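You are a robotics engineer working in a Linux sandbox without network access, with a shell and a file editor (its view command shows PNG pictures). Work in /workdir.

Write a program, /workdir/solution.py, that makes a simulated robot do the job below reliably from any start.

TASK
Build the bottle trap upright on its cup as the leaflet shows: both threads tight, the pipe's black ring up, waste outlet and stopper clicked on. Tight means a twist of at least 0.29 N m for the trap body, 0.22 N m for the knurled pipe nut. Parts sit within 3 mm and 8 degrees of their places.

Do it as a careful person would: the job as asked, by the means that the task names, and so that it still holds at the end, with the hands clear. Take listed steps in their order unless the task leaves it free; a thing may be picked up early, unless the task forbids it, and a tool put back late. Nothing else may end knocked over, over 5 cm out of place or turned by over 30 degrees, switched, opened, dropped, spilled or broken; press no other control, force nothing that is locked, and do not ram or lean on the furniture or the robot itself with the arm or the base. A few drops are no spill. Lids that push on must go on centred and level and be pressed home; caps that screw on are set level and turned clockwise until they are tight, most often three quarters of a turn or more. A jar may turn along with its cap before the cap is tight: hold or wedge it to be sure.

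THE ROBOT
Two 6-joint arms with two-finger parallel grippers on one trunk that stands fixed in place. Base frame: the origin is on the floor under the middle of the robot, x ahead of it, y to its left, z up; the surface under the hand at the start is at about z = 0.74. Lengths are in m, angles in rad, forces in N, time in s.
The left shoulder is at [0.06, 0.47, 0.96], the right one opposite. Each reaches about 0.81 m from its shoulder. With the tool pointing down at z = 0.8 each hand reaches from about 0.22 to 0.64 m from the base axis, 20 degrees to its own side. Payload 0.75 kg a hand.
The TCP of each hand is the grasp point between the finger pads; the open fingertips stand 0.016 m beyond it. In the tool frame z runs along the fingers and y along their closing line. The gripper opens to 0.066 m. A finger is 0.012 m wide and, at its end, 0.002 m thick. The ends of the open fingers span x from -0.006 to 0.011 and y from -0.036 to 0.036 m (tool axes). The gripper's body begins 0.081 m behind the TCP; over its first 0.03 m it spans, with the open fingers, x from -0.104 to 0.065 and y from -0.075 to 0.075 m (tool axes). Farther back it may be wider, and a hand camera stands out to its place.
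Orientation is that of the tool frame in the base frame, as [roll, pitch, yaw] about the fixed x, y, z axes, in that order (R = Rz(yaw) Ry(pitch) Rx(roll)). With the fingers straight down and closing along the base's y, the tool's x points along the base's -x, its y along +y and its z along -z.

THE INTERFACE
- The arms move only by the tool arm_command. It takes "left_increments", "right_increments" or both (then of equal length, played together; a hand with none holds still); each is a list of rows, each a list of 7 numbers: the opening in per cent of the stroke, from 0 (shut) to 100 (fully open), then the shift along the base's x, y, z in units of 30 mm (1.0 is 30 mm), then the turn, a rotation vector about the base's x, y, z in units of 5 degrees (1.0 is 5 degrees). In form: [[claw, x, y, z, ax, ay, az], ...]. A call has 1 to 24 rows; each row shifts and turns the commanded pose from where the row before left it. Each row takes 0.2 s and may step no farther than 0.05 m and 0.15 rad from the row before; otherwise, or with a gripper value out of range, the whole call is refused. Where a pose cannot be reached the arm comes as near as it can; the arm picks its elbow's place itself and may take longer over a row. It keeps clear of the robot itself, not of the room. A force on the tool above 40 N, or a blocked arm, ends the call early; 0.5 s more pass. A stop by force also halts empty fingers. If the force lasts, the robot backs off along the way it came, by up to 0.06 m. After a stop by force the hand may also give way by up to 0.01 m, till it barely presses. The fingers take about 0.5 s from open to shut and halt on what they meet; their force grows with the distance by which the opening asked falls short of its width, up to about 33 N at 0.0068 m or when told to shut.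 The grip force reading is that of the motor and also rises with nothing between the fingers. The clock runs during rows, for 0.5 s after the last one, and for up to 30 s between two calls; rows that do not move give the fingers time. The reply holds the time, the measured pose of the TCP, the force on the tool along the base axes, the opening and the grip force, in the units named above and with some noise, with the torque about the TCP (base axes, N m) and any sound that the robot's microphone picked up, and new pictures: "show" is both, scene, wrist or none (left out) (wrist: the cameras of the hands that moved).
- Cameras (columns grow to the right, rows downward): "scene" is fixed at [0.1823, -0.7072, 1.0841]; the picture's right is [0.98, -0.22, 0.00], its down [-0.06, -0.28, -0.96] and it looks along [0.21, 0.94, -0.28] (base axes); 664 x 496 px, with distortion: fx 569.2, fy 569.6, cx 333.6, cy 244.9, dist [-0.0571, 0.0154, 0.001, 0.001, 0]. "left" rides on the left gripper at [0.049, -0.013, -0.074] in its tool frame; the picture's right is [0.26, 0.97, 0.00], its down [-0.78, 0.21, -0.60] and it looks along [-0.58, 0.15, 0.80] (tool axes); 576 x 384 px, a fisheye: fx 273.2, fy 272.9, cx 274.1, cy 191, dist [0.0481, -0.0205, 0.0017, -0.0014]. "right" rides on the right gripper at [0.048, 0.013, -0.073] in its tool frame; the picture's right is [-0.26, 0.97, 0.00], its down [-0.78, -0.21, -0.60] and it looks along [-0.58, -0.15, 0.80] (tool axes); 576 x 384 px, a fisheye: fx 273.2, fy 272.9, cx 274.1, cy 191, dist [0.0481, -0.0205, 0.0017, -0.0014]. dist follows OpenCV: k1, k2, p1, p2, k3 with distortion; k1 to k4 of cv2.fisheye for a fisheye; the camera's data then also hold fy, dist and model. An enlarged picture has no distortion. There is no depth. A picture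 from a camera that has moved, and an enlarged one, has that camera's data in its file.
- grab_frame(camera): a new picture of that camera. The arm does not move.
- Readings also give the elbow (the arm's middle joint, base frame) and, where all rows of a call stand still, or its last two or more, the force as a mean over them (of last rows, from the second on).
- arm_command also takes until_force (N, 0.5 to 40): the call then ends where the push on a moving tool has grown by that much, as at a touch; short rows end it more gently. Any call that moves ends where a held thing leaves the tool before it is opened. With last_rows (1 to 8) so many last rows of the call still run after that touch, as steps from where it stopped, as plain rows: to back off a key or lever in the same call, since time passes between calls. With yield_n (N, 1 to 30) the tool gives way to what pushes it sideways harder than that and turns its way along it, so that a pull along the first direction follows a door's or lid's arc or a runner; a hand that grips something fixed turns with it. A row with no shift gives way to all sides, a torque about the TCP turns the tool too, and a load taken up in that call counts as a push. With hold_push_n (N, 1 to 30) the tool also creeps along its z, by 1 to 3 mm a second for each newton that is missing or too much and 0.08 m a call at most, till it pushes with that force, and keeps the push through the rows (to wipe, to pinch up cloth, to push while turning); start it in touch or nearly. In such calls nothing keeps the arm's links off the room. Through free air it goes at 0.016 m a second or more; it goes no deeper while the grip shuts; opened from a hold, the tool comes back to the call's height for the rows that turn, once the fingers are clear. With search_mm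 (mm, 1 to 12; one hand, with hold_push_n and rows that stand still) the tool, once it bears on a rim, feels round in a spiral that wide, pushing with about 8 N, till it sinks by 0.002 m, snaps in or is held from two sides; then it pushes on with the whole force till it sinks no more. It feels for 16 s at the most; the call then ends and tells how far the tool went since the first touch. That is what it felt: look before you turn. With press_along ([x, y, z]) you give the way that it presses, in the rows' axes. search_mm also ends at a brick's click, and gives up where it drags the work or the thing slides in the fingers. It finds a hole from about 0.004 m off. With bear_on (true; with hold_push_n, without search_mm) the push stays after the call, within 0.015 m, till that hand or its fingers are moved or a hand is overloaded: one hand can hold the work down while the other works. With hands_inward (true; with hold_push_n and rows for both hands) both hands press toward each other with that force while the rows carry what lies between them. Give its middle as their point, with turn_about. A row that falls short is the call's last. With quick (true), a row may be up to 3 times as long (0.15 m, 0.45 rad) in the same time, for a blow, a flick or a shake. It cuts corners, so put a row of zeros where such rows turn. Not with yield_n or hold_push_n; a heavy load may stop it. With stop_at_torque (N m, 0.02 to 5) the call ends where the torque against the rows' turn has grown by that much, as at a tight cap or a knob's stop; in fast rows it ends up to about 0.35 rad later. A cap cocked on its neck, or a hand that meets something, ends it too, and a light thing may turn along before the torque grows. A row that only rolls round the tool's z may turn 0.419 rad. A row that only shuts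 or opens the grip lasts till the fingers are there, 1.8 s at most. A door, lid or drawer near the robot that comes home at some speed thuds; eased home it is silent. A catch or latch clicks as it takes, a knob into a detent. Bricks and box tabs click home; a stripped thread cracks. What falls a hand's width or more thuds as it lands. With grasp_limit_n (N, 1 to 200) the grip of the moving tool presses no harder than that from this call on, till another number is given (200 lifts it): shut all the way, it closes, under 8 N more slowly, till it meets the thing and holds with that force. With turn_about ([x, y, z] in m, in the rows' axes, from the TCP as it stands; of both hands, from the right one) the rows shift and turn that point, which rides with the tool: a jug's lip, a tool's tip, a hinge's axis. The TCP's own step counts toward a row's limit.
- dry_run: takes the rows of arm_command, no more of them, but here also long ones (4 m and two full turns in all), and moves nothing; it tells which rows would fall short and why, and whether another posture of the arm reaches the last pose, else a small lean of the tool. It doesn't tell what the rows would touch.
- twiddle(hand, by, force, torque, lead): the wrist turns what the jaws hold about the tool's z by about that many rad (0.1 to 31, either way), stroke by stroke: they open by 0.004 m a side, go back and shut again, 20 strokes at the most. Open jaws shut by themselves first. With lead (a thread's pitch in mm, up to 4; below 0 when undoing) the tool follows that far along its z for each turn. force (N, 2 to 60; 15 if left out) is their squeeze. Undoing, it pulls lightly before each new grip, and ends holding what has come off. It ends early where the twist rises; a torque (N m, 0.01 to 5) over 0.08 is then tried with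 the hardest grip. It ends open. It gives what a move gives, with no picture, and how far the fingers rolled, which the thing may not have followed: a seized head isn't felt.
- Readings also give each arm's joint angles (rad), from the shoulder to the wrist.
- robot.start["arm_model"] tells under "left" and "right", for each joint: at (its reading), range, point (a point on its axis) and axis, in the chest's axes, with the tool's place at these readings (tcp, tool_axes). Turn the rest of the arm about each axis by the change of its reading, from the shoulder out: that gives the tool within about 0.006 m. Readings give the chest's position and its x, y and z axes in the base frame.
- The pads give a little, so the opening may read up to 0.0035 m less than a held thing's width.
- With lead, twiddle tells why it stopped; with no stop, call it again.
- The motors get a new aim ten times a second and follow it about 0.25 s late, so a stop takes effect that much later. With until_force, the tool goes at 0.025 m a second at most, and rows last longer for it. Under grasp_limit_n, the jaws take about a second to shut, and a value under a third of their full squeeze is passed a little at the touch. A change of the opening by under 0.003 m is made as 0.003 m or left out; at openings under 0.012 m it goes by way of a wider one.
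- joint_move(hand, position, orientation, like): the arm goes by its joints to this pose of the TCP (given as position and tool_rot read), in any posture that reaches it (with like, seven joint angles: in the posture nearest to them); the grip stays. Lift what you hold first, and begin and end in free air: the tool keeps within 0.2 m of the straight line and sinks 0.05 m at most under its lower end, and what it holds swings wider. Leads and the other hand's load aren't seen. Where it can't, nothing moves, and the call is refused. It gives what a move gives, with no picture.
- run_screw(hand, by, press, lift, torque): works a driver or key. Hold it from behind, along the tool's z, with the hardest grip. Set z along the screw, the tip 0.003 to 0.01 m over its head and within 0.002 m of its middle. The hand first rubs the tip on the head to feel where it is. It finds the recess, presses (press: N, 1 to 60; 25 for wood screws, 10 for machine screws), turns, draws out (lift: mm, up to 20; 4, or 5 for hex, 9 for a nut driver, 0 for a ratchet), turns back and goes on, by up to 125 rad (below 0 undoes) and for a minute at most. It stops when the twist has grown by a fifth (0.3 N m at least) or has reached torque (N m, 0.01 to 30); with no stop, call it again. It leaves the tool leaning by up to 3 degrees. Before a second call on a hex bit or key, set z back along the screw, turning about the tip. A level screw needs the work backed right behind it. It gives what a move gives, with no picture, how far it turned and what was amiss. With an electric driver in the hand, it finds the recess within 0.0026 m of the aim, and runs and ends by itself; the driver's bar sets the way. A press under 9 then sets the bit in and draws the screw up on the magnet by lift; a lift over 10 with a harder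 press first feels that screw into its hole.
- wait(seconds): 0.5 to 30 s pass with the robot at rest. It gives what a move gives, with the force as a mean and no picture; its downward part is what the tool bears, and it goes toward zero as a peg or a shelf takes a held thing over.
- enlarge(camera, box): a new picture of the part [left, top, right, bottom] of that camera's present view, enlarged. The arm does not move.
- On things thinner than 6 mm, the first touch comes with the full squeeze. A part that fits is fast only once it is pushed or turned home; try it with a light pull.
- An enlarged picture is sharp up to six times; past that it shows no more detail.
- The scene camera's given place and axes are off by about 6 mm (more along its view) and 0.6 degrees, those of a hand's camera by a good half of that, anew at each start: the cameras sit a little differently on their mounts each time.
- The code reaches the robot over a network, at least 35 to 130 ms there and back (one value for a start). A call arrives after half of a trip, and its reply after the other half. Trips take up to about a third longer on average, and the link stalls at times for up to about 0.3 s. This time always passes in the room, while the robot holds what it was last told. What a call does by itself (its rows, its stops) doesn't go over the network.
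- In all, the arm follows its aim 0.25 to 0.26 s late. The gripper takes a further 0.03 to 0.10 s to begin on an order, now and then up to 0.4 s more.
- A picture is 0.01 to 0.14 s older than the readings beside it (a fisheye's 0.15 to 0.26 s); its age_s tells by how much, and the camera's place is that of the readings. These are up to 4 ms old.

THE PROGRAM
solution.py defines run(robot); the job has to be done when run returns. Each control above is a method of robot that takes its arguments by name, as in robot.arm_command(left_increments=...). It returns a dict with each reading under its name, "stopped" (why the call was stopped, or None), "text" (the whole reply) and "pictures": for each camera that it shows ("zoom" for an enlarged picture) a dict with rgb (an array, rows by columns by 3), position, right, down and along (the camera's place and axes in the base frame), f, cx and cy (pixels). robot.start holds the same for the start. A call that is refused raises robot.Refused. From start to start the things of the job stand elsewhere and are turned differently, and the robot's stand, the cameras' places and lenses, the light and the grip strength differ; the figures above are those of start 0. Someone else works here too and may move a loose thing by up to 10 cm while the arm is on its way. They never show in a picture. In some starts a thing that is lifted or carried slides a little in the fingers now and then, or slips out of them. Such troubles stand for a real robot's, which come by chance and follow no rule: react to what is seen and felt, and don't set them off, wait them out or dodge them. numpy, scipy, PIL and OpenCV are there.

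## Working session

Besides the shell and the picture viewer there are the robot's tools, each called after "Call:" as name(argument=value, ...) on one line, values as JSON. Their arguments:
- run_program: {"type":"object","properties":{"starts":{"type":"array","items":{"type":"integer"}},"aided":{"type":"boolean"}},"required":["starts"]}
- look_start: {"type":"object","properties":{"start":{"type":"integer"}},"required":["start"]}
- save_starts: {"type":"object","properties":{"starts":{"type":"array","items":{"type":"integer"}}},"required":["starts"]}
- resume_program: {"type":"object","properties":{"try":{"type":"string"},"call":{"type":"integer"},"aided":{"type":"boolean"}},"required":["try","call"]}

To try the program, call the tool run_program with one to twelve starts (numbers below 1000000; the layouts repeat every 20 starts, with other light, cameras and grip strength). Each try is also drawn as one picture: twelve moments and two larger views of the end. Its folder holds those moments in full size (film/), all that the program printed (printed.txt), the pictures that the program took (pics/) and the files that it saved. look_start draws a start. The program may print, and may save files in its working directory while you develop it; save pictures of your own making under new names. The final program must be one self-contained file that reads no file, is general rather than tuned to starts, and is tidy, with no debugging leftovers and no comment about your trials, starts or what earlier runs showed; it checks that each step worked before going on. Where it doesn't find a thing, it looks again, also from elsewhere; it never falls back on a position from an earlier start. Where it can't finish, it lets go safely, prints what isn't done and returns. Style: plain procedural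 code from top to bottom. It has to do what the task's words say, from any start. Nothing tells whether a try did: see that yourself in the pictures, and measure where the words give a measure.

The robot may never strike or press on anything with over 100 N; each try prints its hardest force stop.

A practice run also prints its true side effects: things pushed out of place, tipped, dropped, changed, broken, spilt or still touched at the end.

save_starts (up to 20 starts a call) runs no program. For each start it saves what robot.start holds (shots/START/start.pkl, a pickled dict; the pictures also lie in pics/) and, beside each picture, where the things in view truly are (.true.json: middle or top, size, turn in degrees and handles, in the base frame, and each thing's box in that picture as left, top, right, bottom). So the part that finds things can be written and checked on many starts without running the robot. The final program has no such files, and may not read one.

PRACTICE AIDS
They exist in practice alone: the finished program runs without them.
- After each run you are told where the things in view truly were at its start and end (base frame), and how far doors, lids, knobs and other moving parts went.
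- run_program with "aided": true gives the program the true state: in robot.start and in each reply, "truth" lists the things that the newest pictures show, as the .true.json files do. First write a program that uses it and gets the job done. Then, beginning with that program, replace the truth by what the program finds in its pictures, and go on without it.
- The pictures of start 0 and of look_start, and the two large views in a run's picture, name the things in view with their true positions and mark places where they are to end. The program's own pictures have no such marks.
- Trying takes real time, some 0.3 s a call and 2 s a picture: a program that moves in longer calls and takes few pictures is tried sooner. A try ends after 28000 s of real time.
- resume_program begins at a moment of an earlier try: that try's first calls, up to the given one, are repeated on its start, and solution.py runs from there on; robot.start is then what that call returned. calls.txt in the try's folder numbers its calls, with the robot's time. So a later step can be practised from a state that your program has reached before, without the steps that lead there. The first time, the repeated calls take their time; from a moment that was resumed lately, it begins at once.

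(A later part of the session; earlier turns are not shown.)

```bash
cd /workdir; cat dev/p4_mot.py dev/p5_see.py
```

```text
def call(name, **arguments):
    reply = getattr(state["robot"], name)(**arguments)
    if "left_position" in reply:
        state["reading"] = reply
    return reply


def reading(hand, name):
    return state["reading"][hand + "_" + name]


def set_up_arm(hand):
    start = state["robot"].start
    model, chest, picture = start["arm_model"][hand], np.array(start["chest position"]), start["pictures"][hand]
    axes = np.delete(model["axis"], 2, 0)
    tool = Rotation.from_euler("xyz", start[hand + "_tool_rot"]).as_matrix()
    arms[hand] = {
        "home": np.delete(model["at"], 2), "range": np.delete(model["range"], 2, 0),
        "points": np.delete(model["point"], 2, 0) + chest, "axes": axes / np.linalg.norm(axes, axis=1)[:, None],
        "tcp": model["tcp"] + chest, "tool": nearest_rotation(np.transpose(model["tool_axes"])),
        "spin": np.sign(axes[5] @ model["tool_axes"][2]), "offset": np.zeros(6), "shift": np.zeros(3),
        "lag": np.r_[SAG, FRICTION], "doubt": np.diag([3e-3] * 6 + [1e-3] * 6) ** 2, "opening": WIDE, "held": None,
        "eye": tool.T @ (np.array(picture["position"]) - start[hand + "_position"]),
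        "eye_axes": nearest_rotation(tool.T @ np.transpose([picture["right"], picture["down"], picture["along"]])),
    }


def forward(hand, q):
    """Tool position, tool axes and Jacobian as the robot reckons them at these joint angles."""
    arm = arms[hand]
    rotation, shift, axes, points = np.eye(3), np.zeros(3), [], []
    for point, axis, step in zip(arm["points"], arm["axes"], turn(arm["axes"] * (q - arm["home"])[:, None])):
        axes.append(rotation @ axis)
        points.append(rotation @ point + shift)
        shift = shift + rotation @ (point - step @ point)
        rotation = rotation @ step
    tcp = rotation @ arm["tcp"] + shift
    return tcp, rotation @ arm["tool"], np.vstack([np.cross(axes, tcp - np.array(points)).T, np.transpose(axes)])


def joints(hand):
    """The joint readings, sharpened by the reading of the tool's pose."""
    q = np.delete(reading(hand, "joint angles"), 2)
    tcp, tool, jacobian = forward(hand, q)
    error = np.r_[reading(hand, "position") - tcp, turn_between(tool, Rotation.from_euler("xyz", reading(hand, "tool_rot")).as_matrix())]
    weighted = jacobian.T * [16, 16, 16, 1, 1, 1]
    return q + np.linalg.solve(weighted @ jacobian + np.eye(6), weighted @ error)


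def pose(hand, q=None, point=np.zeros(3)):
    """Where a point of the tool truly is, the tool's true axes, and the Jacobian of that point."""
    tcp, tool, jacobian = forward(hand, (joints(hand) if q is None else q) + arms[hand]["offset"])
    jacobian[:3] += np.cross(jacobian[3:].T, tool @ point).T
    return tcp + arms[hand]["shift"] + tool @ point, tool, jacobian


def solve(hand, q, point, axis, goal, goal_axis=UP):
    """Joint angles that bring a point and an axis of the tool to their goals, the wrist's roll kept."""
    q = np.array(q, float)
    for _ in range(30):
        at, tool, jacobian = pose(hand, q, point)
        a = np.vstack([jacobian[:3, :5], 0.3 * np.cross(jacobian[3:, :5].T, tool @ axis).T])
        step = np.linalg.solve(a.T @ a + 1e-4 * np.eye(5), a.T @ np.r_[goal - at, 0.3 * (goal_axis - tool @ axis)])
        q[:5] += step * min(1, 0.4 / (np.abs(step).max() + 1e-12))
        q[2] = max(q[2], 0.2)
        if np.abs(step).max() < 3e-5:
            break
    return q


def lag_terms(hand, q, way):
    lever = np.ones(6)
    lever[1] = -forward(hand, q)[2][2, 1] / 0.45
    return np.hstack([np.diag(lever), np.diag(-way * lever)])


def command_for(hand, q, way=np.zeros(6)):
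    """The command under which the joints, moving this way, come to rest at q."""
    return q - lag_terms(hand, q, way) @ arms[hand]["lag"]


def anchor(hand):
    """Make the commanded pose known by a joint move to where the arm is."""
    q = command_for(hand, joints(hand))
    tcp, tool, _ = forward(hand, q)
    call("joint_move", hand=hand, position=tcp.tolist(), orientation=Rotation.from_matrix(tool).as_euler("xyz").tolist(), like=np.insert(q, 2, 0).tolist())
    arms[hand]["command"] = q


def play(hand, commands, **options):
    """Send commanded joint angles as rows of tool increments."""
    arm = arms[hand]
    claw = float(np.clip(arm["opening"] / WIDE * 100, 0, 100))
    rows, reached = [], []
    last = arm["command"]
    before = forward(hand, last)
    for command in commands:
        goal = forward(hand, command)
        count = int(max(np.linalg.norm(goal[0] - before[0]) / 0.04, np.linalg.norm(turn_between(before[1], goal[1])) / 0.14)) + 1
        for k in range(1, count + 1):
            reached.append(last + (command - last) * k / count)
            after = forward(hand, reached[-1])
            rows.append([claw, *((after[0] - before[0]) / 0.03).tolist(), *(np.degrees(turn_between(before[1], after[1])) / 5).tolist()])
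            before = after
        last = command
    for first in range(0, len(rows), 24):
        reply = call("arm_command", **{hand + "_increments": rows[first:first + 24]}, show="none", **options)
        arm["command"] = reached[min(first + 24, len(rows)) - 1]
        if reply["stopped"]:
            arm["command"] = joints(hand)
            break
    return reply


def follow(hand, path, learn=True, **options):
    """Lead the joints along a path, commanding each ahead by its sag and friction, and learn these from where they land."""
    arm, begin, commands = arms[hand], joints(hand), []
    mark, way = begin, np.zeros(6)
    for q, ahead in zip(path, path[1:] + path[-1:]):
        moving = np.abs(ahead - mark) > 0.001
        mark, way = np.where(moving, q, mark), np.where(moving, np.sign(ahead - mark), way)
        commands.append(command_for(hand, q, way))
    reply = play(hand, commands + commands[-1:], **options)
    now = joints(hand)
    moved = (way != 0) & (np.abs(now - begin) > 0.001)
    if learn and moved.any() and not reply["stopped"]:
        jacobian = forward(hand, now)[2] / SCATTER[:, None]
        scatter = np.linalg.inv(jacobian.T @ jacobian + np.eye(6) / 0.03 ** 2)
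        travel = np.abs(now - begin)[:5].max()
        arm["doubt"][:6, :6] += scatter * (0.05 + 4 * travel) + np.eye(6) * (0.006 * travel) ** 2
        arm["doubt"][6:, 6:] += np.eye(6) * (0.002 * travel) ** 2
        terms = lag_terms(hand, now, way)[moved]
        gain = arm["doubt"] @ terms.T @ np.linalg.inv(terms @ arm["doubt"] @ terms.T + scatter[moved][:, moved] + np.eye(moved.sum()) * 0.0007 ** 2)
        arm["lag"] += gain @ np.clip(now - path[-1], -0.02, 0.02)[moved]
        arm["doubt"] -= gain @ terms @ arm["doubt"]
    return reply


def upright(tilt):
    """The vertical in tool axes when the fingers point outward by this angle."""
    return np.array([-math.sin(tilt), 0, -math.cos(tilt)])


def plan(hand, q, point, axis, goal, goal_axis=UP, roll=None, speed=0.03):
    """Joint angles along a straight way of a point of the tool, starting and ending gently."""
    at, tool, _ = pose(hand, q, point)
    swing = Rotation.align_vectors([goal_axis], [tool @ axis])[0].as_rotvec()
    first_roll = q[5]
    spin = 0 if roll is None else roll * arms[hand]["spin"] - arms[hand]["offset"][5] - q[5]
    count = int(1.5 * max(np.linalg.norm(goal - at) / speed, np.linalg.norm(swing) / 0.1, abs(spin) / 0.13)) + 2
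    path = []
    for share in np.arange(1, count + 1) / count:
        share = share * share * (3 - 2 * share)
        q = solve(hand, np.r_[q[:5], first_roll + share * spin], point, axis, at + share * (goal - at), turn(share * swing) @ tool @ axis)
        path.append(q)
    return path


def move(hand, point, axis, goal, goal_axis=UP, roll=None, speed=0.03, **options):
    return follow(hand, plan(hand, joints(hand), point, axis, goal, goal_axis, roll, speed), **options)


def settle(hand, point, axis, goal, goal_axis=UP, within=0.0007, within_height=0.001, tries=4):
    """Correct the place of a point of the tool until it is near enough; tells whether it is."""
    for remaining in range(tries, -1, -1):
        error = goal - pose(hand, None, point)[0]
        if math.hypot(*error[:2]) < within and abs(error[2]) < within_height:
            return True
        if remaining:
            move(hand, point, axis, goal, goal_axis, speed=0.008)
    return False


def set_grip(hand, opening, rows=4, **options):
    arms[hand]["opening"] = opening
    return play(hand, [command_for(hand, joints(hand))] * rows, **options)


def placed(thing, origin, axes):
    """A thing given in a frame, in the frame in which that one has this origin and these axes."""
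    spout = thing.get("spout")
    return {**thing, "base": origin + axes @ thing["base"], "axis": axes @ thing["axis"], "spout": None if spout is None else axes @ spout}


def in_tool(hand, thing):
    at, tool, _ = pose(hand)
    return placed(thing, -tool.T @ at, tool.T)


def in_room(hand, thing):
    return placed(thing, *pose(hand)[:2])


def hand_view(hand, picture):
    at, tool, _ = pose(hand)
    fingers = [(at + side * tool[:, 1] * reading(hand, "finger_gap") / 2, tool * [1, side, 1]) for side in (-1, 1)]
    return make_view(picture, at + tool @ arms[hand]["eye"], tool @ arms[hand]["eye_axes"], fingers)


def look(hand, things, margin=0.008):
    """An enlarged view of these things from a hand's camera."""
    at, tool, _ = pose(hand)
    lens = {**state["lenses"][hand], "at": at + tool @ arms[hand]["eye"], "axes": tool @ arms[hand]["eye_axes"]}
    ring = np.array([[math.cos(angle), math.sin(angle), 0] for angle in np.arange(12) * math.pi / 6])
    pixels = project(lens, np.vstack([base + z * axis + (r + margin) * ring for thing in things for name, base, axis in solids(thing) if name != "spout" for r, z in PROFILES[name]]))
    low, high = pixels.min(0), pixels.max(0)
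    half = int(np.clip((high - low).max() / 2 + 6, 40, 150))
    u, v = np.clip((low + high) / 2, half, [576 - half, 384 - half]).astype(int).tolist()
    return hand_view(hand, call("enlarge", camera=hand, box=[u - half, v - half, u + half, v + half])["pictures"]["zoom"])


def calibrate_mount(hand):
    picture = call("enlarge", camera=hand, box=[140, 60, 420, 340])["pictures"]["zoom"]
    eye, match = find_mount(picture, arms[hand]["eye"], arms[hand]["eye_axes"], reading(hand, "finger_gap"))
    if match > 0.7:
        arms[hand]["eye"] = eye
    return match > 0.7


def calibrate_joints():
    """Fit the offsets of the joint readings so that all sightings of standing parts agree, upright and at their heights."""
    marks = sorted({sighting["mark"] for sighting in sightings})
    spread = np.array(([0.03, 0.015, 0.015, 0.05, 0.04, 0.05] + [0.002] * 3) * 2)
    places = np.zeros((len(marks), 2))
    for round_ in range(4):
        rows = [np.eye(18, 18 + 2 * len(marks)) / spread[:, None]]
        errors = [-np.concatenate([arms[hand][key] for hand in HANDS for key in ("offset", "shift")]) / spread]
        for sighting in sightings:
            at, tool, jacobian = pose(sighting["hand"], sighting["q"], sighting["point"])
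            axis, first, mark = tool @ sighting["axis"], 9 * HANDS.index(sighting["hand"]), marks.index(sighting["mark"])
            row = np.zeros((5, 18 + 2 * len(marks)))
            row[:3, first:first + 9] = np.hstack([jacobian[:3], np.eye(3)])
            row[3:, first:first + 6] = np.cross(jacobian[3:].T, axis).T[:2]
            row[:2, 18 + 2 * mark:20 + 2 * mark] = -np.eye(2)
            error = (np.r_[places[mark], sighting["height"], 0, 0] - np.r_[at, axis[:2]]) / sighting["spread"]
            weight = 1 / np.sqrt(1 + (error / 2.5) ** 2) if round_ else np.ones(5)
            rows.append(row * (weight / sighting["spread"])[:, None])
            errors.append(error * weight)
        step = np.linalg.lstsq(np.vstack(rows), np.concatenate(errors), rcond=None)[0]
        places += step[18:].reshape(-1, 2)
        for hand, part in zip(HANDS, (step[:9], step[9:18])):
            arms[hand]["offset"] += part[:6]
            arms[hand]["shift"] += part[6:]


def sight(hand, thing, floor):
    """Learn from a part seen standing on a floor of known height; gives the part as it is then placed."""
    local, height = in_tool(hand, thing), height_of(thing)
    point = local["base"] + height * local["axis"]
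    distance = np.linalg.norm(point - arms[hand]["eye"])
    sightings.append({"hand": hand, "q": joints(hand), "point": point, "axis": local["axis"], "mark": thing["mark"], "height": floor + height,
                      "spread": np.array([0.0003 + 0.005 * distance] * 2 + [0.0006 + 0.008 * distance] + [0.005 if height > 0.03 else 0.01] * 2)})
    calibrate_joints()
    return in_room(hand, local)


def new_mark():
    state["marks"] = state.get("marks", 0) + 1
    return state["marks"]
```

```bash
cd /workdir; cat dev/dbg.py dev/x1.py dev/x2.py dev/x3.py; cat dev/mk.sh dev/last.sh dev/lib.py dev/showfits.py dev/sheet.py
```

```text
import pickle,copy,base64
np.set_printoptions(precision=2, suppress=True, linewidth=220)
TRUE={'cup':'trap cup','seal':'cup seal','washer':'pipe washer','body':'trap body','pipe':'inlet pipe','nut':'knurled pipe nut','outlet':'waste outlet','sieve':'hair sieve','stopper':'mushroom stopper'}
LOG=[]; FITS=[]; _call=call; _fit=fit
def call(name, **kw):
    r=_call(name, **kw); state['n']=state.get('n',0)+1
    LOG.append(dict(n=state['n'],name=name,tag=state.get('tag'),kw=kw,r={k:v for k,v in r.items() if k!='pictures'},cmd={h:arms[h].get('command') for h in arms}))
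    if r.get('truth'): state['truth']={**state.get('truth',{}),**{t['name']:t for t in r['truth']}}
    if r['stopped']: print('STOP',state['n'],r['stopped'])
    extra=[l for l in r['text'].split('\n') if l and not l.startswith(('left_','right_','t:','chest','left joints','right joints','stops so far')) and name not in('enlarge','grab_frame')]
    if extra: print('  TEXT',state['n'],extra)
    return r
def fit(view,thing,others=(),**kw):
    t=_fit(view,thing,others,**kw); FITS.append(dict(n=state['n'],tag=state.get('tag'),view={k:v for k,v in view.items() if k!='smooth'},guess=thing,thing=t,others=list(others)))
    print(f"  fit {state['n']} {list(t['parts'])} base {t['base']*1e3} moved {(t['base']-thing['base'])*1e3} axis {np.degrees(t['axis'][:2])} m {t['match']:.2f}")
    return t
def save():
    for f in FITS:
        if isinstance(f['view']['rgb'],np.ndarray) and f['view']['rgb'].ndim==3: f['view']['rgb']=cv2.imencode('.jpg',f['view']['rgb'],[1,95])[1].tobytes()
    pickle.dump(dict(log=LOG,moves=MOVES,fits=FITS,arms=arms,sightings=sightings),open('log.pkl','wb'))
def checkpoint(name,**extra):
    print('CHECKPOINT',name,state['n'],'t',state['reading']['t'])
    pickle.dump(dict(state={k:v for k,v in state.items() if k not in('robot','reading')},reading={k:v for k,v in state['reading'].items() if k!='pictures'},arms=arms,sightings=sightings,extra=extra),open(f'ck_{name}.pkl','wb'))
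def restore(robot):
    d=pickle.loads(base64.b64decode(RESUME)); state.update(d['state'],robot=robot,reading=d['reading']); arms.update(d['arms']); sightings[:]=d['sightings']
    for a in arms.values():
        if 'lag' not in a: a.update(lag=np.r_[SAG,FRICTION],doubt=np.diag([3e-3]*6+[1e-3]*6)**2)
    return d['extra']
def init(robot):
    state.update(robot=robot,reading=robot.start,n=0,lenses={h:{k:v for k,v in robot.start['pictures'][h].items() if k!='rgb'} for h in HANDS},scene={k:v for k,v in robot.start['pictures']['scene'].items() if k!='rgb'})
    if 'truth' in robot.start: state['truth']={t['name']:t for t in robot.start['truth']}
    for h in HANDS: set_up_arm(h)
def true_thing(n):
    t=state['truth'][TRUE[n]]; y=np.radians(t['yaw']); s=np.array([np.cos(y),np.sin(y),0]); b=np.array([*t['centre'][:2],t['foot_top_z'][0]])
    return dict(parts={n:0.},base=b-s*0.0135*(n=='body'),axis=UP,spout=s,mark=new_mark())
def tr(*names):
    for n in names: t=state['truth'][TRUE[n]]; print('    truth',n,t['centre'],t['foot_top_z'],'yaw',t['yaw'],'tilt',t['tilt'])
def rep(h,tag=''):
    p,R,_=pose(h); print(f"{state['n']:3d} t={state['reading']['t']:.1f} {tag:10s} tcp={p*1e3} z={np.degrees(R[:2,2])} lag={((joints(h)-arms[h]['command'])*1e3).round(0)} F={reading(h,'force')} M={reading(h,'moment')} gap={reading(h,'finger_gap')} grip={reading(h,'grasp_force')}")
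def scene_zoom(P,rad):
    s=state['scene']; v={**s,'at':np.array(s['position']),'axes':np.array([s['right'],s['down'],s['along']]).T,'model':None}; u,w=project(v,np.array(P)); hh=min(240,max(41,v['f']*rad/np.linalg.norm(v['at']-P))); hw=hh*4/3
    u=np.clip(u,hw,664-hw); w=np.clip(w,hh,496-hh)
    return call('enlarge',camera='scene',box=[int(u-hw),int(w-hh),int(u+hw),int(w+hh)])
O=np.zeros(3)
def run(robot):
    try: main(robot)
    finally: save()
def roll_of(h):
    return (joints(h)[5]+arms[h]['offset'][5])*arms[h]['spin']
def closing_yaw(h):
    y=pose(h)[1][:,1]; return math.atan2(y[1],y[0])
def approach(h,th,tilt,P,zgrip,roll=0,hover=0.035):
    floor=th['base'][2]; H=height_of(th)
    for up in (H+0.07,H+hover):
        move(h,P,upright(tilt),np.r_[th['base'][:2],floor+up],roll=roll)
        th=sight(h,fit(look(h,[th],0.02),th,span=0.02),floor); print('  offsets',np.degrees(arms[h]['offset']),arms[h]['shift']*1e3,th['base']*1e3)
    move(h,P,upright(tilt),th['base']+UP*(H+0.008),speed=0.012); rep(h,'above')
    th=sight(h,fit(look(h,[th]),th),floor)
    move(h,P,upright(tilt),th['base']+UP*zgrip,speed=0.008); rep(h,'at grip'); print('  err',(pose(h,None,P)[0]-th['base']-UP*zgrip)*1e3)
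    return th
def lean_on(h,q,push):
    a=arms[h]; J=pose(h,q)[2]
    down=solve(h,q,O,pose(h,q)[1].T@UP,pose(h,q)[0]-UP*0.01)-q
    way=np.where(np.abs(down)>0.003,np.sign(down),0)
    return command_for(h,q,way)-push*J[2]/STIFFNESS
def shot(P,rad=0.08):
    scene_zoom(P,rad)
def truth_line(*names):
    t=state['truth']; print('    truth',[(n,t[TRUE[n]]['centre'][:2],t[TRUE[n]]['foot_top_z'][0],'yaw',t[TRUE[n]]['yaw'],'tilt',t[TRUE[n]]['tilt']) for n in names])
MOVES=[]; _follow=follow
def follow(hand,path,learn=True,**o):
    b=joints(hand); lag=arms[hand]['lag'].copy(); c0=arms[hand]['command'].copy(); r=_follow(hand,path,learn,**o)
    MOVES.append(dict(n=state['n'],hand=hand,begin=b,path=np.array(path),now=joints(hand),lag=lag,cmd0=c0,cmd=arms[hand]['command'].copy(),learn=learn,held=arms[hand].get('held') is not None,err=pose(hand)[0]-pose(hand,path[-1])[0]))
    return r
def backward(h,at,tilt):
    out=unit(np.r_[(at-arms[h]['points'][0])[:2],0]); return -out*math.sin(tilt)+UP*math.cos(tilt)
def xpick(h,name,tilt,G,z,others=(),lift=0.03,backs=(0.12,0.05)):
    th=true_thing(name); floor=th['base'][2]; back=backward(h,th['base'],tilt)
    for k,d in enumerate(backs):
        move(h,G,upright(tilt),th['base']+UP*z+back*d,roll=0)
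        f=fit(look(h,[th],0.02),th,span=0.025 if k==0 else 0.01,depth=0.015)
        if f['match']>0.5: th=sight(h,f,floor); print('  offsets',np.degrees(arms[h]['offset']),arms[h]['shift']*1e3,th['base']*1e3)
    move(h,G,upright(tilt),th['base']+UP*z,speed=0.012); print('settled',settle(h,G,upright(tilt),th['base']+UP*z),(pose(h,None,G)[0]-th['base'])*1e3)
    set_grip(h,0,5); rep(h,'gripped'); th=fit(look(h,[th]),th,span=0.005,depth=0.005); held=in_tool(h,th); tr(name)
    move(h,held['base'],upright(tilt),th['base']+UP*lift,speed=0.02); rep(h,'lifted')
    s=in_room(h,held); held=in_tool(h,fit(look(h,[s]),s,span=0.005,depth=0.005)); print('held',held['base']*1e3,np.degrees(np.cross(held['axis'],upright(tilt)))); tr(name)
    return held
def xover(h,held,st,heights,first_span=0.015):
    name=list(held['parts'])[0]
    for k,up in enumerate(heights):
        goal=st['base']+st['axis']*up
        move(h,held['base'],held['axis'],goal,speed=0.025 if k==0 else 0.008)
        if k==len(heights)-1: print('settled',settle(h,held['base'],held['axis'],goal))
        rep(h,f'over {up}')
        s=in_room(h,held); top={'parts':{n:z for n,z in list(st['parts'].items())[-1:]},'base':st['base'],'axis':st['axis']}
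        v=look(h,[s,top]); s=fit(v,s,[st],span=0.004,depth=0.004); c=fit(v,st,[s],span=first_span if k==0 else 0.005,depth=first_span if k==0 else 0.005)
        if s['match']>0.5: held=in_tool(h,s)
        if c['match']>0.5: st=c
        print('  rel',(s['base']-st['base']-st['axis']*up)*1e3); truth_line('cup',name)
    return held,st
def xdown(h,held,st,heights):
    name=list(held['parts'])[0]
    for up in heights:
        r=move(h,held['base'],held['axis'],st['base']+st['axis']*up,speed=0.005,learn=False); rep(h,f'down {up}'); print('  rel',(in_room(h,held)['base']-st['base']-st['axis']*up)*1e3)
        shot(st['base']+UP*0.12,0.09); truth_line('cup',name)
        if r['stopped']: break
def retreat(h,d,speed=0.015):
    at,tool,_=pose(h); move(h,O,tool.T@UP,at-tool[:,2]*d,speed=speed)
def park(h):
    move(h,O,upright(0),np.array([0.3,0.36 if h=='left' else -0.36,1.03]),roll=0)
def other(h): return HANDS[1-HANDS.index(h)]
def outward(h,at): return unit(np.r_[(at-arms[h]['points'][0])[:2],0])
def view_of(hand, picture):
    fingers=[]
    for h in HANDS:
        at,tool,_=pose(h); fingers+=[(at + side * tool[:, 1] * reading(h, "finger_gap") / 2, tool * [1, side, 1]) for side in (-1, 1)]
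    at,tool,_=pose(hand)
    return make_view(picture, at + tool @ arms[hand]["eye"], tool @ arms[hand]["eye_axes"], fingers)
hand_view=view_of
def look_at(hand,centre,radius):
    at, tool, _ = pose(hand)
    lens = {**state["lenses"][hand], "at": at + tool @ arms[hand]["eye"], "axes": tool @ arms[hand]["eye_axes"]}
    half=int(np.clip(lens['f']*math.atan(radius/np.linalg.norm(centre-lens['at'])),40,150))
    u, v = np.clip(project(lens,centre), half, [576 - half, 384 - half]).astype(int).tolist()
    return hand_view(hand, call("enlarge", camera=hand, box=[u - half, v - half, u + half, v + half])["pictures"]["zoom"])
def watch(h,mouth):
    t=0.5 if h=='left' else 0.75
    move(h,O,upright(t),mouth-outward(h,mouth)*0.125,roll=0)
def measure(h,held,st,mouth,span=0.005):
    info=np.zeros((3,3)); tot=np.zeros(3); s0=in_room(h,held)
    for e in (h,other(h)):
        v=look_at(e,(s0['base']+st['base']+UP*mouth)/2,0.05)
        s=fit(v,s0,[st],span=span,depth=0.004,lean=0.02); c=fit(v,st,[s],span=span,depth=0.004,lean=0.02)
        err=s['base']-c['base']-c['axis']*mouth; ray=unit(s['base']-v['at']); w=np.eye(3)-0.97*np.outer(ray,ray)
        print('   ',e,'err',err*1e3,'ray',ray)
        if min(s['match'],c['match'])>0.45: info+=w; tot+=w@err
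        if e==h and s['match']>0.5: held=in_tool(h,s)
    err=np.linalg.solve(info,tot); print('    => err',err*1e3,' dead reckoning',(s0['base']-st['base']-UP*mouth)*1e3)
    return held,err
def xplace(h,held,st,mouth,gaps=(0.015,0.004)):
    name=list(held['parts'])[0]; goal=st['base']+UP*mouth
    for k,gap in enumerate(gaps):
        move(h,held['base'],held['axis'],goal+UP*gap,speed=0.025 if k==0 else 0.008)
        if k: print('settled',settle(h,held['base'],held['axis'],goal+UP*gap))
        held,err=measure(h,held,st,mouth,0.008 if k==0 else 0.004); goal=in_room(h,held)['base']-err; truth_line('cup',name)
    print('settled',settle(h,held['base'],held['axis'],goal+UP*gaps[-1],within=0.0005))
    return held,goal
def xsink(h,held,goal,depths):
    name=list(held['parts'])[0]
    for d in depths:
        r=move(h,held['base'],held['axis'],goal-UP*d,speed=0.004,learn=False); rep(h,f'down {d}'); e=in_room(h,held)['base']-goal+UP*d; print('  rel',e*1e3)
        look_at(other(h),goal-UP*d,0.05); truth_line('cup',name)
        if r['stopped'] or e[2]>0.004: break
def resight(st,span=0.012):
    st={**st,'mark':new_mark()}
    for e in HANDS:
        f=fit(look(e,[st],span),st,span=span,depth=0.012)
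        if f['match']>0.5: st=sight(e,f,TABLE); st['axis']=UP; st['base'][2]=TABLE; print('  offsets',e,np.degrees(arms[e]['offset']),arms[e]['shift']*1e3,st['base']*1e3)
    return st
def xpress(h,st,top,P,opening,pushes,name):
    arms[h]['opening']=opening; at=pose(h)[0]
    move(h,P,upright(0),np.r_[at[:2],TABLE+top+0.04],roll=0); move(h,P,upright(0),st['base']+UP*(top+0.03),roll=0)
    b=fit(look_at(h,st['base']+UP*top,0.05),st,span=0.006,depth=0.006,lean=0.02); c=b['base']+b['axis']*top; print('top',c*1e3)
    move(h,P,upright(0),c+UP*0.004,speed=0.01); print('settled',settle(h,P,upright(0),c+UP*0.004))
    move(h,P,upright(0),c,speed=0.004,learn=False); q=solve(h,joints(h),P,upright(0),np.r_[c[:2],pose(h,None,P)[0][2]])
    for push in pushes:
        r=play(h,[lean_on(h,q,push)]*4); rep(h,f'push {push}'); print('   tip',(pose(h,None,P)[0]-c)*1e3,reading(h,'mean force')); look_at(other(h),c,0.06); truth_line('cup',name)
        if r['stopped'] or 'snap' in r['text']: print({k:v for k,v in r.items() if not k.startswith(('left','right','chest','text'))}); break
    retreat(h,0.03); look_at(other(h),c,0.06); truth_line('cup',name)
#!/bin/bash
# mk.sh [-r checkpoint.pkl] extra files...   (p1..p5 always first)
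cd /workdir; R=""; if [ "$1" = "-r" ]; then R=$2; shift; shift; fi
cat dev/p1_geo.py dev/p2_shapes.py dev/p3_vis.py dev/p4_mot.py dev/p5_see.py "$@" > solution.py
if [ -n "$R" ]; then echo "RESUME='$(base64 -w0 $R)'" >> solution.py; python3 -c "import pickle;print('resume at call',pickle.load(open('$R','rb'))['state']['n'])"; fi
python3 -m py_compile solution.py
#!/bin/bash
# last.sh [cols width first count]: printed text and zoom pictures of the newest run
cd /workdir; R=$(ls -d runs/* | sort | tail -1); echo $R; cat $R/printed.txt | cut -c1-210
python3 dev/sheet.py ${1:-4} ${2:-400} $(ls $R/pics/*zoom.png | tail -n +${3:-1} | head -${4:-16})
# dev loader: exec this to get the program's functions plus helpers
import sys,pickle,json,os,glob; sys.path.insert(0,'/workdir/dev')
from sheet import sheet
from param_shapes import SYM,TRUE,FIXED
NAME={v:k for k,v in TRUE.items()}
for f in ('p1_geo','p2_shapes','p3_vis'):
    if os.path.exists(f'/workdir/dev/{f}.py'): exec(open(f'/workdir/dev/{f}.py').read())
np.set_printoptions(precision=2, suppress=True, linewidth=220)
def nominal(h):
    s=-1 if h=='left' else 1
    return np.array([48.4,12.8*s,-74.1])/1e3,nearest_rotation(np.array([[-0.2555*s,0.9667,0],[-0.776,-0.2055*s,-0.596],[-0.5765,-0.1525*s,0.803]]).T)
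def overlay(view,things,sc=1,crop=None):
    im=cv2.resize(view['rgb'][...,::-1].copy(),None,fx=sc,fy=sc,interpolation=cv2.INTER_CUBIC); allp=[]
    for k,t in enumerate(things):
        pts,_=outline(view,t,0.0015,[o for o in things if o is not t]); px=(project(view,pts)+0.5)*sc-0.5; allp.append(px)
        for u,v in px: cv2.circle(im,(int(u*16),int(v*16)),14,[(0,0,255),(0,200,0),(255,0,255)][k%3],-1,cv2.LINE_AA,4)
    if crop and len(px:=np.vstack(allp)):
        c=(px.min(0)+px.max(0))/2; r=int((px.max(0)-px.min(0)).max()/2+12*sc); im=cv2.getRectSubPix(im,(2*r,2*r),(float(c[0]),float(c[1])))
    return im
def pose_of(r,h): return np.array(r[h+'_position']),Rotation.from_euler('xyz',r[h+'_tool_rot']).as_matrix()
def hand_view(pic,r,h,eye):
    p,R=pose_of(r,h); g=r[h+'_finger_gap']
    return make_view(pic,p+R@eye,R@nominal(h)[1],[(p+R[:,1]*s*g/2,R*[1,s,1]) for s in (-1,1)])
exec(open('/workdir/dev/lib.py').read())
def load(run):
    d=pickle.load(open(glob.glob(f'/workdir/runs/{run}*/log.pkl')[0],'rb'))
    for f in d['fits']:
        if isinstance(f['view']['rgb'],bytes): f['view']['rgb']=cv2.imdecode(np.frombuffer(f['view']['rgb'],np.uint8),1)
    return d
if __name__=='__main__':
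    d=load(sys.argv[1]); lo,hi=int(sys.argv[2]),int(sys.argv[3]); cols=int(sys.argv[4]) if len(sys.argv)>4 else 4; G={}
    for f in d['fits']:
        if lo<=f['n']<=hi: G.setdefault(f['n'],{})[tuple(f['thing']['parts'])]=f
    sheet([overlay(next(iter(g.values()))['view'],[f['thing'] for f in g.values()]) for g in G.values()],cols,min(576,2000//cols),labels=[f"{n} "+' '.join(f"{f['thing']['match']:.2f}" for f in g.values()) for n,g in G.items()])
import cv2, numpy as np, sys
def sheet(ims,cols,w,out='view/a.png',labels=None):
    t=[]
    for k,i in enumerate(ims):
        if isinstance(i,str): i=cv2.imread(i)
        i=cv2.resize(i,(w,int(round(i.shape[0]*w/i.shape[1]))),interpolation=cv2.INTER_AREA if i.shape[1]>w else cv2.INTER_CUBIC)
        if labels: cv2.putText(i,str(labels[k]),(4,16),0,0.5,(0,0,0),3); cv2.putText(i,str(labels[k]),(4,16),0,0.5,(0,255,255),1)
        t.append(i)
    rows=[]
    for k in range(0,len(t),cols):
        h=max(i.shape[0] for i in t[k:k+cols]); r=np.zeros((h,w*cols,3),np.uint8)
        for j,i in enumerate(t[k:k+cols]): r[:i.shape[0],j*w:j*w+w]=i
        rows.append(r)
    cv2.imwrite(out,np.vstack(rows))
if __name__=='__main__':
    fs=sys.argv[3:]; sheet(fs,int(sys.argv[1]),int(sys.argv[2]),labels=[f.split('/')[-1][:-4] for f in fs])
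```

```bash
cd /workdir; cat dev/e21.py
```

```text
def main(robot):
    init(robot); out=[]
    for h in HANDS: anchor(h); print(h,calibrate_mount(h),arms[h]['eye']*1e3)
    for h,spots in (('right',((0.47,-0.02),(0.36,-0.02),(0.40,-0.16))),('left',((0.40,0.12),(0.34,0.33),(0.48,0.38)))):
        for x,y in spots:
            s=np.array([x,y,TABLE]); move(h,O,upright(0.3),s-outward(h,s)*0.11+UP*0.26,roll=0,speed=0.04)
            r=call('grab_frame',camera=h); v=hand_view(h,r['pictures'][h]); out.append(dict(hand=h,spot=s,view={k:w for k,w in v.items() if k!='smooth'},truth=state['truth'],q=joints(h)))
    pickle.dump(out,open('survey.pkl','wb'))
```

```bash
cd /workdir; for f in e13 e14 e15 e16 e17 e18 e19; do echo "## $f"; cat dev/$f.py; done
```

```text
## e13
def main(robot):
    ex=restore(robot); h='left'; cup,body=ex['cup'],ex['body']; a=arms[h]; P=np.array([0.0,0,0.016])
    def show(tag):
        rep(h,tag); scene_zoom(cup['base']+UP*0.07,0.07); t=state['truth']
        print('    roll',round(np.degrees(roll_of(h)),1),[(n,t[TRUE[n]]['yaw'],t[TRUE[n]]['foot_top_z'][0],t[TRUE[n]]['tilt']) for n in ('cup','body')],'rel',(t['trap body']['yaw']-t['trap cup']['yaw'])%360,t['trap cup']['centre'],round(pose(h,None,P)[0][2]*1e3,2))
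    def regrip():
        set_grip(h,WIDE); move(h,P,upright(0),body['base']+UP*0.072,speed=0.008)
        move(h,P,upright(0),body['base']+UP*0.072,roll=-2.9); rep(h,'back')
        b={**body,'spout':None}; b=fit(look(h,[b]),b,span=0.005,depth=0.005)
        if b['match']>0.5: body['base']=b['base']+(b['axis']-UP)*0.065
        move(h,P,upright(0),body['base']+UP*0.0655,speed=0.008); ok=settle(h,P,upright(0),body['base']+UP*0.0655); print('settled',ok,(pose(h,None,P)[0]-body['base'])*1e3)
        set_grip(h,0,5); show('gripped'); assert 0.037<reading(h,'finger_gap')<0.042
        return solve(h,joints(h),P,upright(0),pose(h,None,P)[0])
    q=regrip(); checkpoint('regripped',cup=cup,body=body,q=q); ang=0
    for push,by in [(8,0.4)]*7+[(15,0.25)]*2+[(22,0.25)]*2+[(28,0.25)]*2+[(33,0.2)]*2:
        c=lean_on(h,q,push)
        r=play(h,[c+np.r_[0,0,0,0,0,a['spin']*(ang+by*min(max(j,0),4)/4)] for j in range(-1,8)]); ang+=by; show(f'push {push}')
        if r['stopped']: break
## e14
def main(robot):
    ex=restore(robot); h='left'; cup,body,q=ex['cup'],ex['body'],ex['q']; a=arms[h]; P=np.array([0.0,0,0.016])
    def show(tag):
        rep(h,tag); rep('right',tag); scene_zoom(body['base']+UP*0.03,0.11); t=state['truth']
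        print('    roll',round(np.degrees(roll_of(h)),1),[(n,t[TRUE[n]]['yaw'],t[TRUE[n]]['foot_top_z'][0],t[TRUE[n]]['tilt']) for n in ('cup','body')],'rel',(t['trap body']['yaw']-t['trap cup']['yaw'])%360,t['trap cup']['centre'],round(pose(h,None,P)[0][2]*1e3,2))
    def release(roll):
        set_grip(h,WIDE); body['base'][:2]=pose(h,None,P)[0][:2]; move(h,P,upright(0),body['base']+UP*0.072,speed=0.008)
        move(h,P,upright(0),body['base']+UP*0.072,roll=roll); rep(h,'back')
    def regrip():
        b={**body,'spout':None}; b=fit(look(h,[b]),b,span=0.005,depth=0.005)
        if b['match']>0.5: body['base']=b['base']+(b['axis']-UP)*0.065
        move(h,P,upright(0),body['base']+UP*0.066,speed=0.008); ok=settle(h,P,upright(0),body['base']+UP*0.066); print('settled',ok,(pose(h,None,P)[0]-body['base'])*1e3)
        set_grip(h,0,5); show('gripped'); assert 0.037<reading(h,'finger_gap')<0.042
        return solve(h,joints(h),P,upright(0),pose(h,None,P)[0])
    def stroke(q,by,push):
        c=lean_on(h,q,push); n=int(by/0.13)+1
        return play(h,[c+np.r_[0,0,0,0,0,a['spin']*by*min(max(j,0),n)/n] for j in range(-1,n+4)])
    r=stroke(q,5.8,15); show('snug'); print(r['text'])
    away=body['base']-arms['right']['points'][0]; away=math.atan2(away[1],away[0])
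    by=(math.radians(state['truth']['trap body']['yaw'])-away-0.3)%(2*math.pi); print('by',by)
    release(-2.9); stroke(regrip(),by,8); show('aimed')
    roll=roll_of(h)+closing_yaw(h)-(away+math.pi/2)-0.45; roll=(roll+math.pi/2)%math.pi-math.pi/2
    release(roll); print('roll',roll,'closing',np.degrees(closing_yaw(h)),'away',np.degrees(away))
    g='right'; G=np.array([0.0034,0,0.013]); T=math.radians(62); out=np.array([math.cos(away),math.sin(away),0]); back=-out*math.sin(T)+UP*math.cos(T)
    st={'parts':{'cup':0,'seal':0.0446,'body':0.050},'base':np.r_[body['base'][:2],TABLE],'axis':UP,'spout':turn(UP*0.3)@out,'mark':new_mark()}
    checkpoint('beforehold',st=st,body=body)
    for d,t in ((0.22,0.7),(0.13,T),(0.06,T)):
        move(g,G,upright(t),st['base']+UP*0.034+back*d,roll=0); call('grab_frame',camera=g)
        f=fit(look(g,[st],0.02),st,span=0.03 if d>0.2 else 0.012,depth=0.02)
        if f['match']>0.5: st=sight(g,f,TABLE); print('  offsets',np.degrees(arms[g]['offset']),arms[g]['shift']*1e3,st['base']*1e3)
    move(g,G,upright(T),st['base']+UP*0.034,speed=0.012); print('settled',settle(g,G,upright(T),st['base']+UP*0.034)); look(g,[st])
    set_grip(g,0,5); show('held')
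    q=regrip(); checkpoint('held',st=st,body=body,q=q)
    c=lean_on(h,q,4)
    for k in range(1,13):
        r=play(h,[c+np.r_[0,0,0,0,0,a['spin']*(k*0.04 if k<10 else 0.36+(k-9)*0.15)]]*4); show(f'step {k}')
        if r['stopped']: break
## e15
def main(robot):
    ex=restore(robot); h='left'; g='right'; st,body,q=ex['st'],ex['body'],ex['q']; a=arms[h]
    c=lean_on(h,q,4)
    for k in range(1,5):
        r=play(h,[c+np.r_[0,0,0,0,0,a['spin']*k*0.04]]*4); rep(h,f'step {k}')
    play(h,[c+np.r_[0,0,0,0,0,a['spin']*0.10]]*2); rep(h,'eased')
    set_grip(h,WIDE); retreat(h,0.08); set_grip(g,WIDE); retreat(g,0.08); park(h)
    st=fit(look(g,[st]),st); truth_line('cup','body')
    checkpoint('tight',st=st,body=body)
    T=math.radians(45); G=np.array([0.0034,0,0.010])
    at=pose(g)[0]; move(g,O,upright(T),np.r_[at[:2],0.95])
    held=xpick(g,'pipe',T,G,0.080)
    s=in_room(g,held); move(g,held['base'],held['axis'],np.r_[s['base'][:2],0.895])
    checkpoint('pipeheld',st=st,body=body,held=held)
    held,st=xover(g,held,st,(0.150,0.131))
    checkpoint('pipeover',st=st,body=body,held=held)
    xdown(g,held,st,(0.115,0.100,0.088,0.076,0.064))
    set_grip(g,WIDE); retreat(g,0.08); shot(st['base']+UP*0.12,0.09); truth_line('cup','body','pipe'); look(g,[st],0.03)
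    checkpoint('pipein',st=st,body=body)
## e16
def main(robot):
    ex=restore(robot); h='left'; g='right'; st,body=ex['st'],ex['body']; st['parts']['pipe']=0.069
    watch(g,st['base']+UP*0.15); st=sight(g,fit(look(g,[st]),st),TABLE)
    stl={**st,'base':np.r_[body['base'][:2],TABLE]}
    watch(h,stl['base']+UP*0.15); stl=sight(h,fit(look(h,[stl]),stl),TABLE); print(stl['base']*1e3,[np.degrees(arms[e]['offset']) for e in HANDS])
    st=resight(stl); truth_line('cup','pipe')
    th=true_thing('washer'); P=np.array([0.0034,0,0.016]); W=np.array([0.0034,-0.01855,0.016])
    for up in (0.08,0.04):
        move(h,P,upright(0),th['base']+UP*up,roll=0); th=sight(h,fit(look(h,[th],0.02),th,span=0.025),0.753)
    arms[h]['opening']=0.016
    move(h,W,upright(0),th['base']+UP*0.018,speed=0.015); th=sight(h,fit(look(h,[th]),th),0.753)
    move(h,W,upright(0),th['base']+UP*0.0025,speed=0.008); print('  err',(pose(h,None,W)[0]-th['base'])*1e3)
    set_grip(h,0,5); rep(h,'grip'); held=in_tool(h,fit(look(h,[th]),th))
    move(h,held['base'],upright(0),np.r_[th['base'][:2],0.93],speed=0.02); rep(h,'lifted')
    s=in_room(h,held); held=in_tool(h,fit(look(h,[s]),s)); print('held',held['base']*1e3,np.degrees(held['axis'][:2])); tr('washer')
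    checkpoint('washerheld',st=st,held=held)
    held,goal=xplace(h,held,st,0.169); xsink(h,held,goal,(0.001,))
    set_grip(h,0.016,4); look_at(g,goal,0.05); retreat(h,0.03); arms[h]['opening']=WIDE; truth_line('cup','pipe','washer'); look(g,[st])
    st['parts']['washer']=0.126
    watch(h,st['base']+UP*0.169); st=resight(st)
    checkpoint('washeron',st=st)
    T=math.radians(45); G=np.array([0.0034,0,0.010])
    held=xpick(g,'nut',T,G,0.012)
    s=in_room(g,held); move(g,held['base'],held['axis'],np.r_[s['base'][:2],0.93])
    checkpoint('nutheld',st=st,held=held)
    held,goal=xplace(g,held,st,0.169); xsink(g,held,goal,(0.012,0.022,0.036,0.046))
    set_grip(g,WIDE); retreat(g,0.10); look(h,[st]); look(g,[st]); truth_line('cup','pipe','washer','nut')
    checkpoint('nuton',st=st)
## e17
def main(robot):
    ex=restore(robot); h='left'; g='right'; st=ex['st']; a=arms[h]; P=np.array([0.0,0,0.016]); st['parts']['nut']=0.122
    watch(g,st['base']+UP*0.15); st=resight(st)
    def show(tag):
        rep(h,tag); v=look(g,[st]); t=state['truth']
        print('    roll',round(np.degrees(roll_of(h)),1),[(n,t[TRUE[n]]['yaw'],t[TRUE[n]]['foot_top_z'][0],t[TRUE[n]]['tilt']) for n in ('cup','body','pipe','nut')],'rel',(t[TRUE['nut']]['yaw']-t['trap body']['yaw'])%360,t['trap cup']['centre'],round(pose(h,None,P)[0][2]*1e3,2))
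        return v
    def nut_height(v):
        low={**st,'spout':None,'parts':{k:z for k,z in st['parts'].items() if k not in('nut','washer')}}; n={'parts':{'nut':0},'base':st['base']+UP*st['parts']['nut'],'axis':UP}
        low=fit(v,low,[n],span=0.005,depth=0.004,lean=0.02); n['base']=low['base']+low['axis']*st['parts']['nut']; n=fit(v,n,[low],span=0.004,depth=0,lean=0.02)
        print('    nut height',(n['base']-low['base'])*1e3); st['parts']['nut']=(n['base']-low['base'])[2]
    def release(roll):
        set_grip(h,WIDE); st['base'][:2]=pose(h,None,P)[0][:2]; move(h,P,upright(0),st['base']+UP*0.146,speed=0.008)
        move(h,P,upright(0),st['base']+UP*0.146,roll=roll)
    def regrip():
        b={**st,'spout':None}; b=fit(look_at(h,st['base']+UP*0.13,0.05),b,span=0.005,depth=0.005,lean=0.02)
        if b['match']>0.5: st['base'][:2]=(b['base']+b['axis']*0.13)[:2]
        z=st['base']+UP*(st['parts']['nut']+0.004)
        move(h,P,upright(0),z,speed=0.008); print('settled',settle(h,P,upright(0),z),(pose(h,None,P)[0]-z)*1e3)
        set_grip(h,0,5); show('gripped'); assert 0.045<reading(h,'finger_gap')<0.052
        return solve(h,joints(h),P,upright(0),pose(h,None,P)[0])
    def stroke(q,by,push):
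        c=lean_on(h,q,push); n=int(by/0.13)+1
        return play(h,[c+np.r_[0,0,0,0,0,a['spin']*by*min(max(j,0),n)/n] for j in range(-1,n+4)])
    at=pose(h)[0]; move(h,P,upright(0),np.r_[at[:2],0.94]); move(h,P,upright(0),st['base']+UP*0.19,roll=-2.9); move(h,P,upright(0),st['base']+UP*0.146,speed=0.015)
    for k in range(5):
        stroke(regrip(),5.8,12); show('turned'); release(-2.9); nut_height(show('back'))
    checkpoint('nutsnug',st=st)
## e18
def main(robot):
    ex=restore(robot); h='left'; g='right'; st=ex['st']; P=np.array([0.0034,0,0.016])
    y=math.radians(state['truth']['trap body']['yaw']); st['spout']=np.array([math.cos(y),math.sin(y),0])
    retreat(h,0.06); at=pose(h)[0]; move(h,O,upright(0),at-outward(h,at)*0.125,roll=0); watch(h,st['base']+UP*0.175); st=resight(st)
    T=math.radians(45); G=np.array([0.0034,0,0.008])
    held=xpick(g,'outlet',T,G,0.038)
    s=in_room(g,held); move(g,held['base'],held['axis'],np.r_[s['base'][:2],0.93])
    checkpoint('outletheld',st=st,held=held)
    move(g,held['base'],held['axis'],st['base']+UP*0.29); look(h,[in_room(g,held)])
    held,goal=xplace(g,held,st,0.169); xsink(g,held,goal,(0.004,0.010))
    set_grip(g,WIDE); retreat(g,0.10); look(h,[st]); truth_line('cup','pipe','outlet')
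    st['parts']['outlet']=state['truth'][TRUE['outlet']]['foot_top_z'][0]-TABLE
    watch(g,st['base']+UP*0.19); st=resight(st)
    checkpoint('outleton',st=st)
    xpress(h,st,st['parts']['outlet']+0.04,P,0.045,(4,8,12,16,20,24,28,32,36),'outlet')
    checkpoint('outletpressed',st=st)
## e19
def main(robot):
    ex=restore(robot); h='left'; g='right'; st=ex['st']; P=np.array([0.0034,0,0.016]); st['parts']['outlet']=0.155
    arms[h]['opening']=WIDE; at=pose(h)[0]; move(h,O,upright(0),at-outward(h,at)*0.125,roll=0); watch(h,st['base']+UP*0.205); st=resight(st)
    T=math.radians(45); G=np.array([0.0034,0,0.011])
    held=xpick(g,'sieve',T,G,0.029)
    s=in_room(g,held); move(g,held['base'],held['axis'],np.r_[s['base'][:2],0.96])
    checkpoint('sieveheld',st=st,held=held)
    held,goal=xplace(g,held,st,0.195,(0.022,0.004)); xsink(g,held,goal,(0.006,0.018))
    set_grip(g,0.018); retreat(g,0.10); arms[g]['opening']=WIDE; look_at(h,goal,0.05); truth_line('cup','outlet','sieve')
    st['parts']['sieve']=0.1722
    checkpoint('sievein',st=st)
    G=np.array([0.0034,0,0.010])
    held=xpick(g,'stopper',T,G,0.011)
    s=in_room(g,held); move(g,held['base'],held['axis'],np.r_[s['base'][:2],0.97])
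    checkpoint('stopperheld',st=st,held=held)
    move(g,held['base'],held['axis'],st['base']+UP*0.24)
    for dz,t in ((0.15,1.0),(0.12,1.2)):
        move(h,O,upright(t),st['base']+UP*(dz+0.03)-outward(h,st['base'])*0.09,roll=0); s=in_room(g,held); v=look_at(h,s['base']+UP*0.005,0.035); fit(v,s)
    watch(h,st['base']+UP*0.205)
    held,goal=xplace(g,held,st,0.206,(0.02,0.008)); xsink(g,held,goal,(0.0,0.005))
    set_grip(g,WIDE); retreat(g,0.10); look_at(h,goal,0.05); truth_line('cup','outlet','sieve','stopper')
    checkpoint('stopperon',st=st)
```

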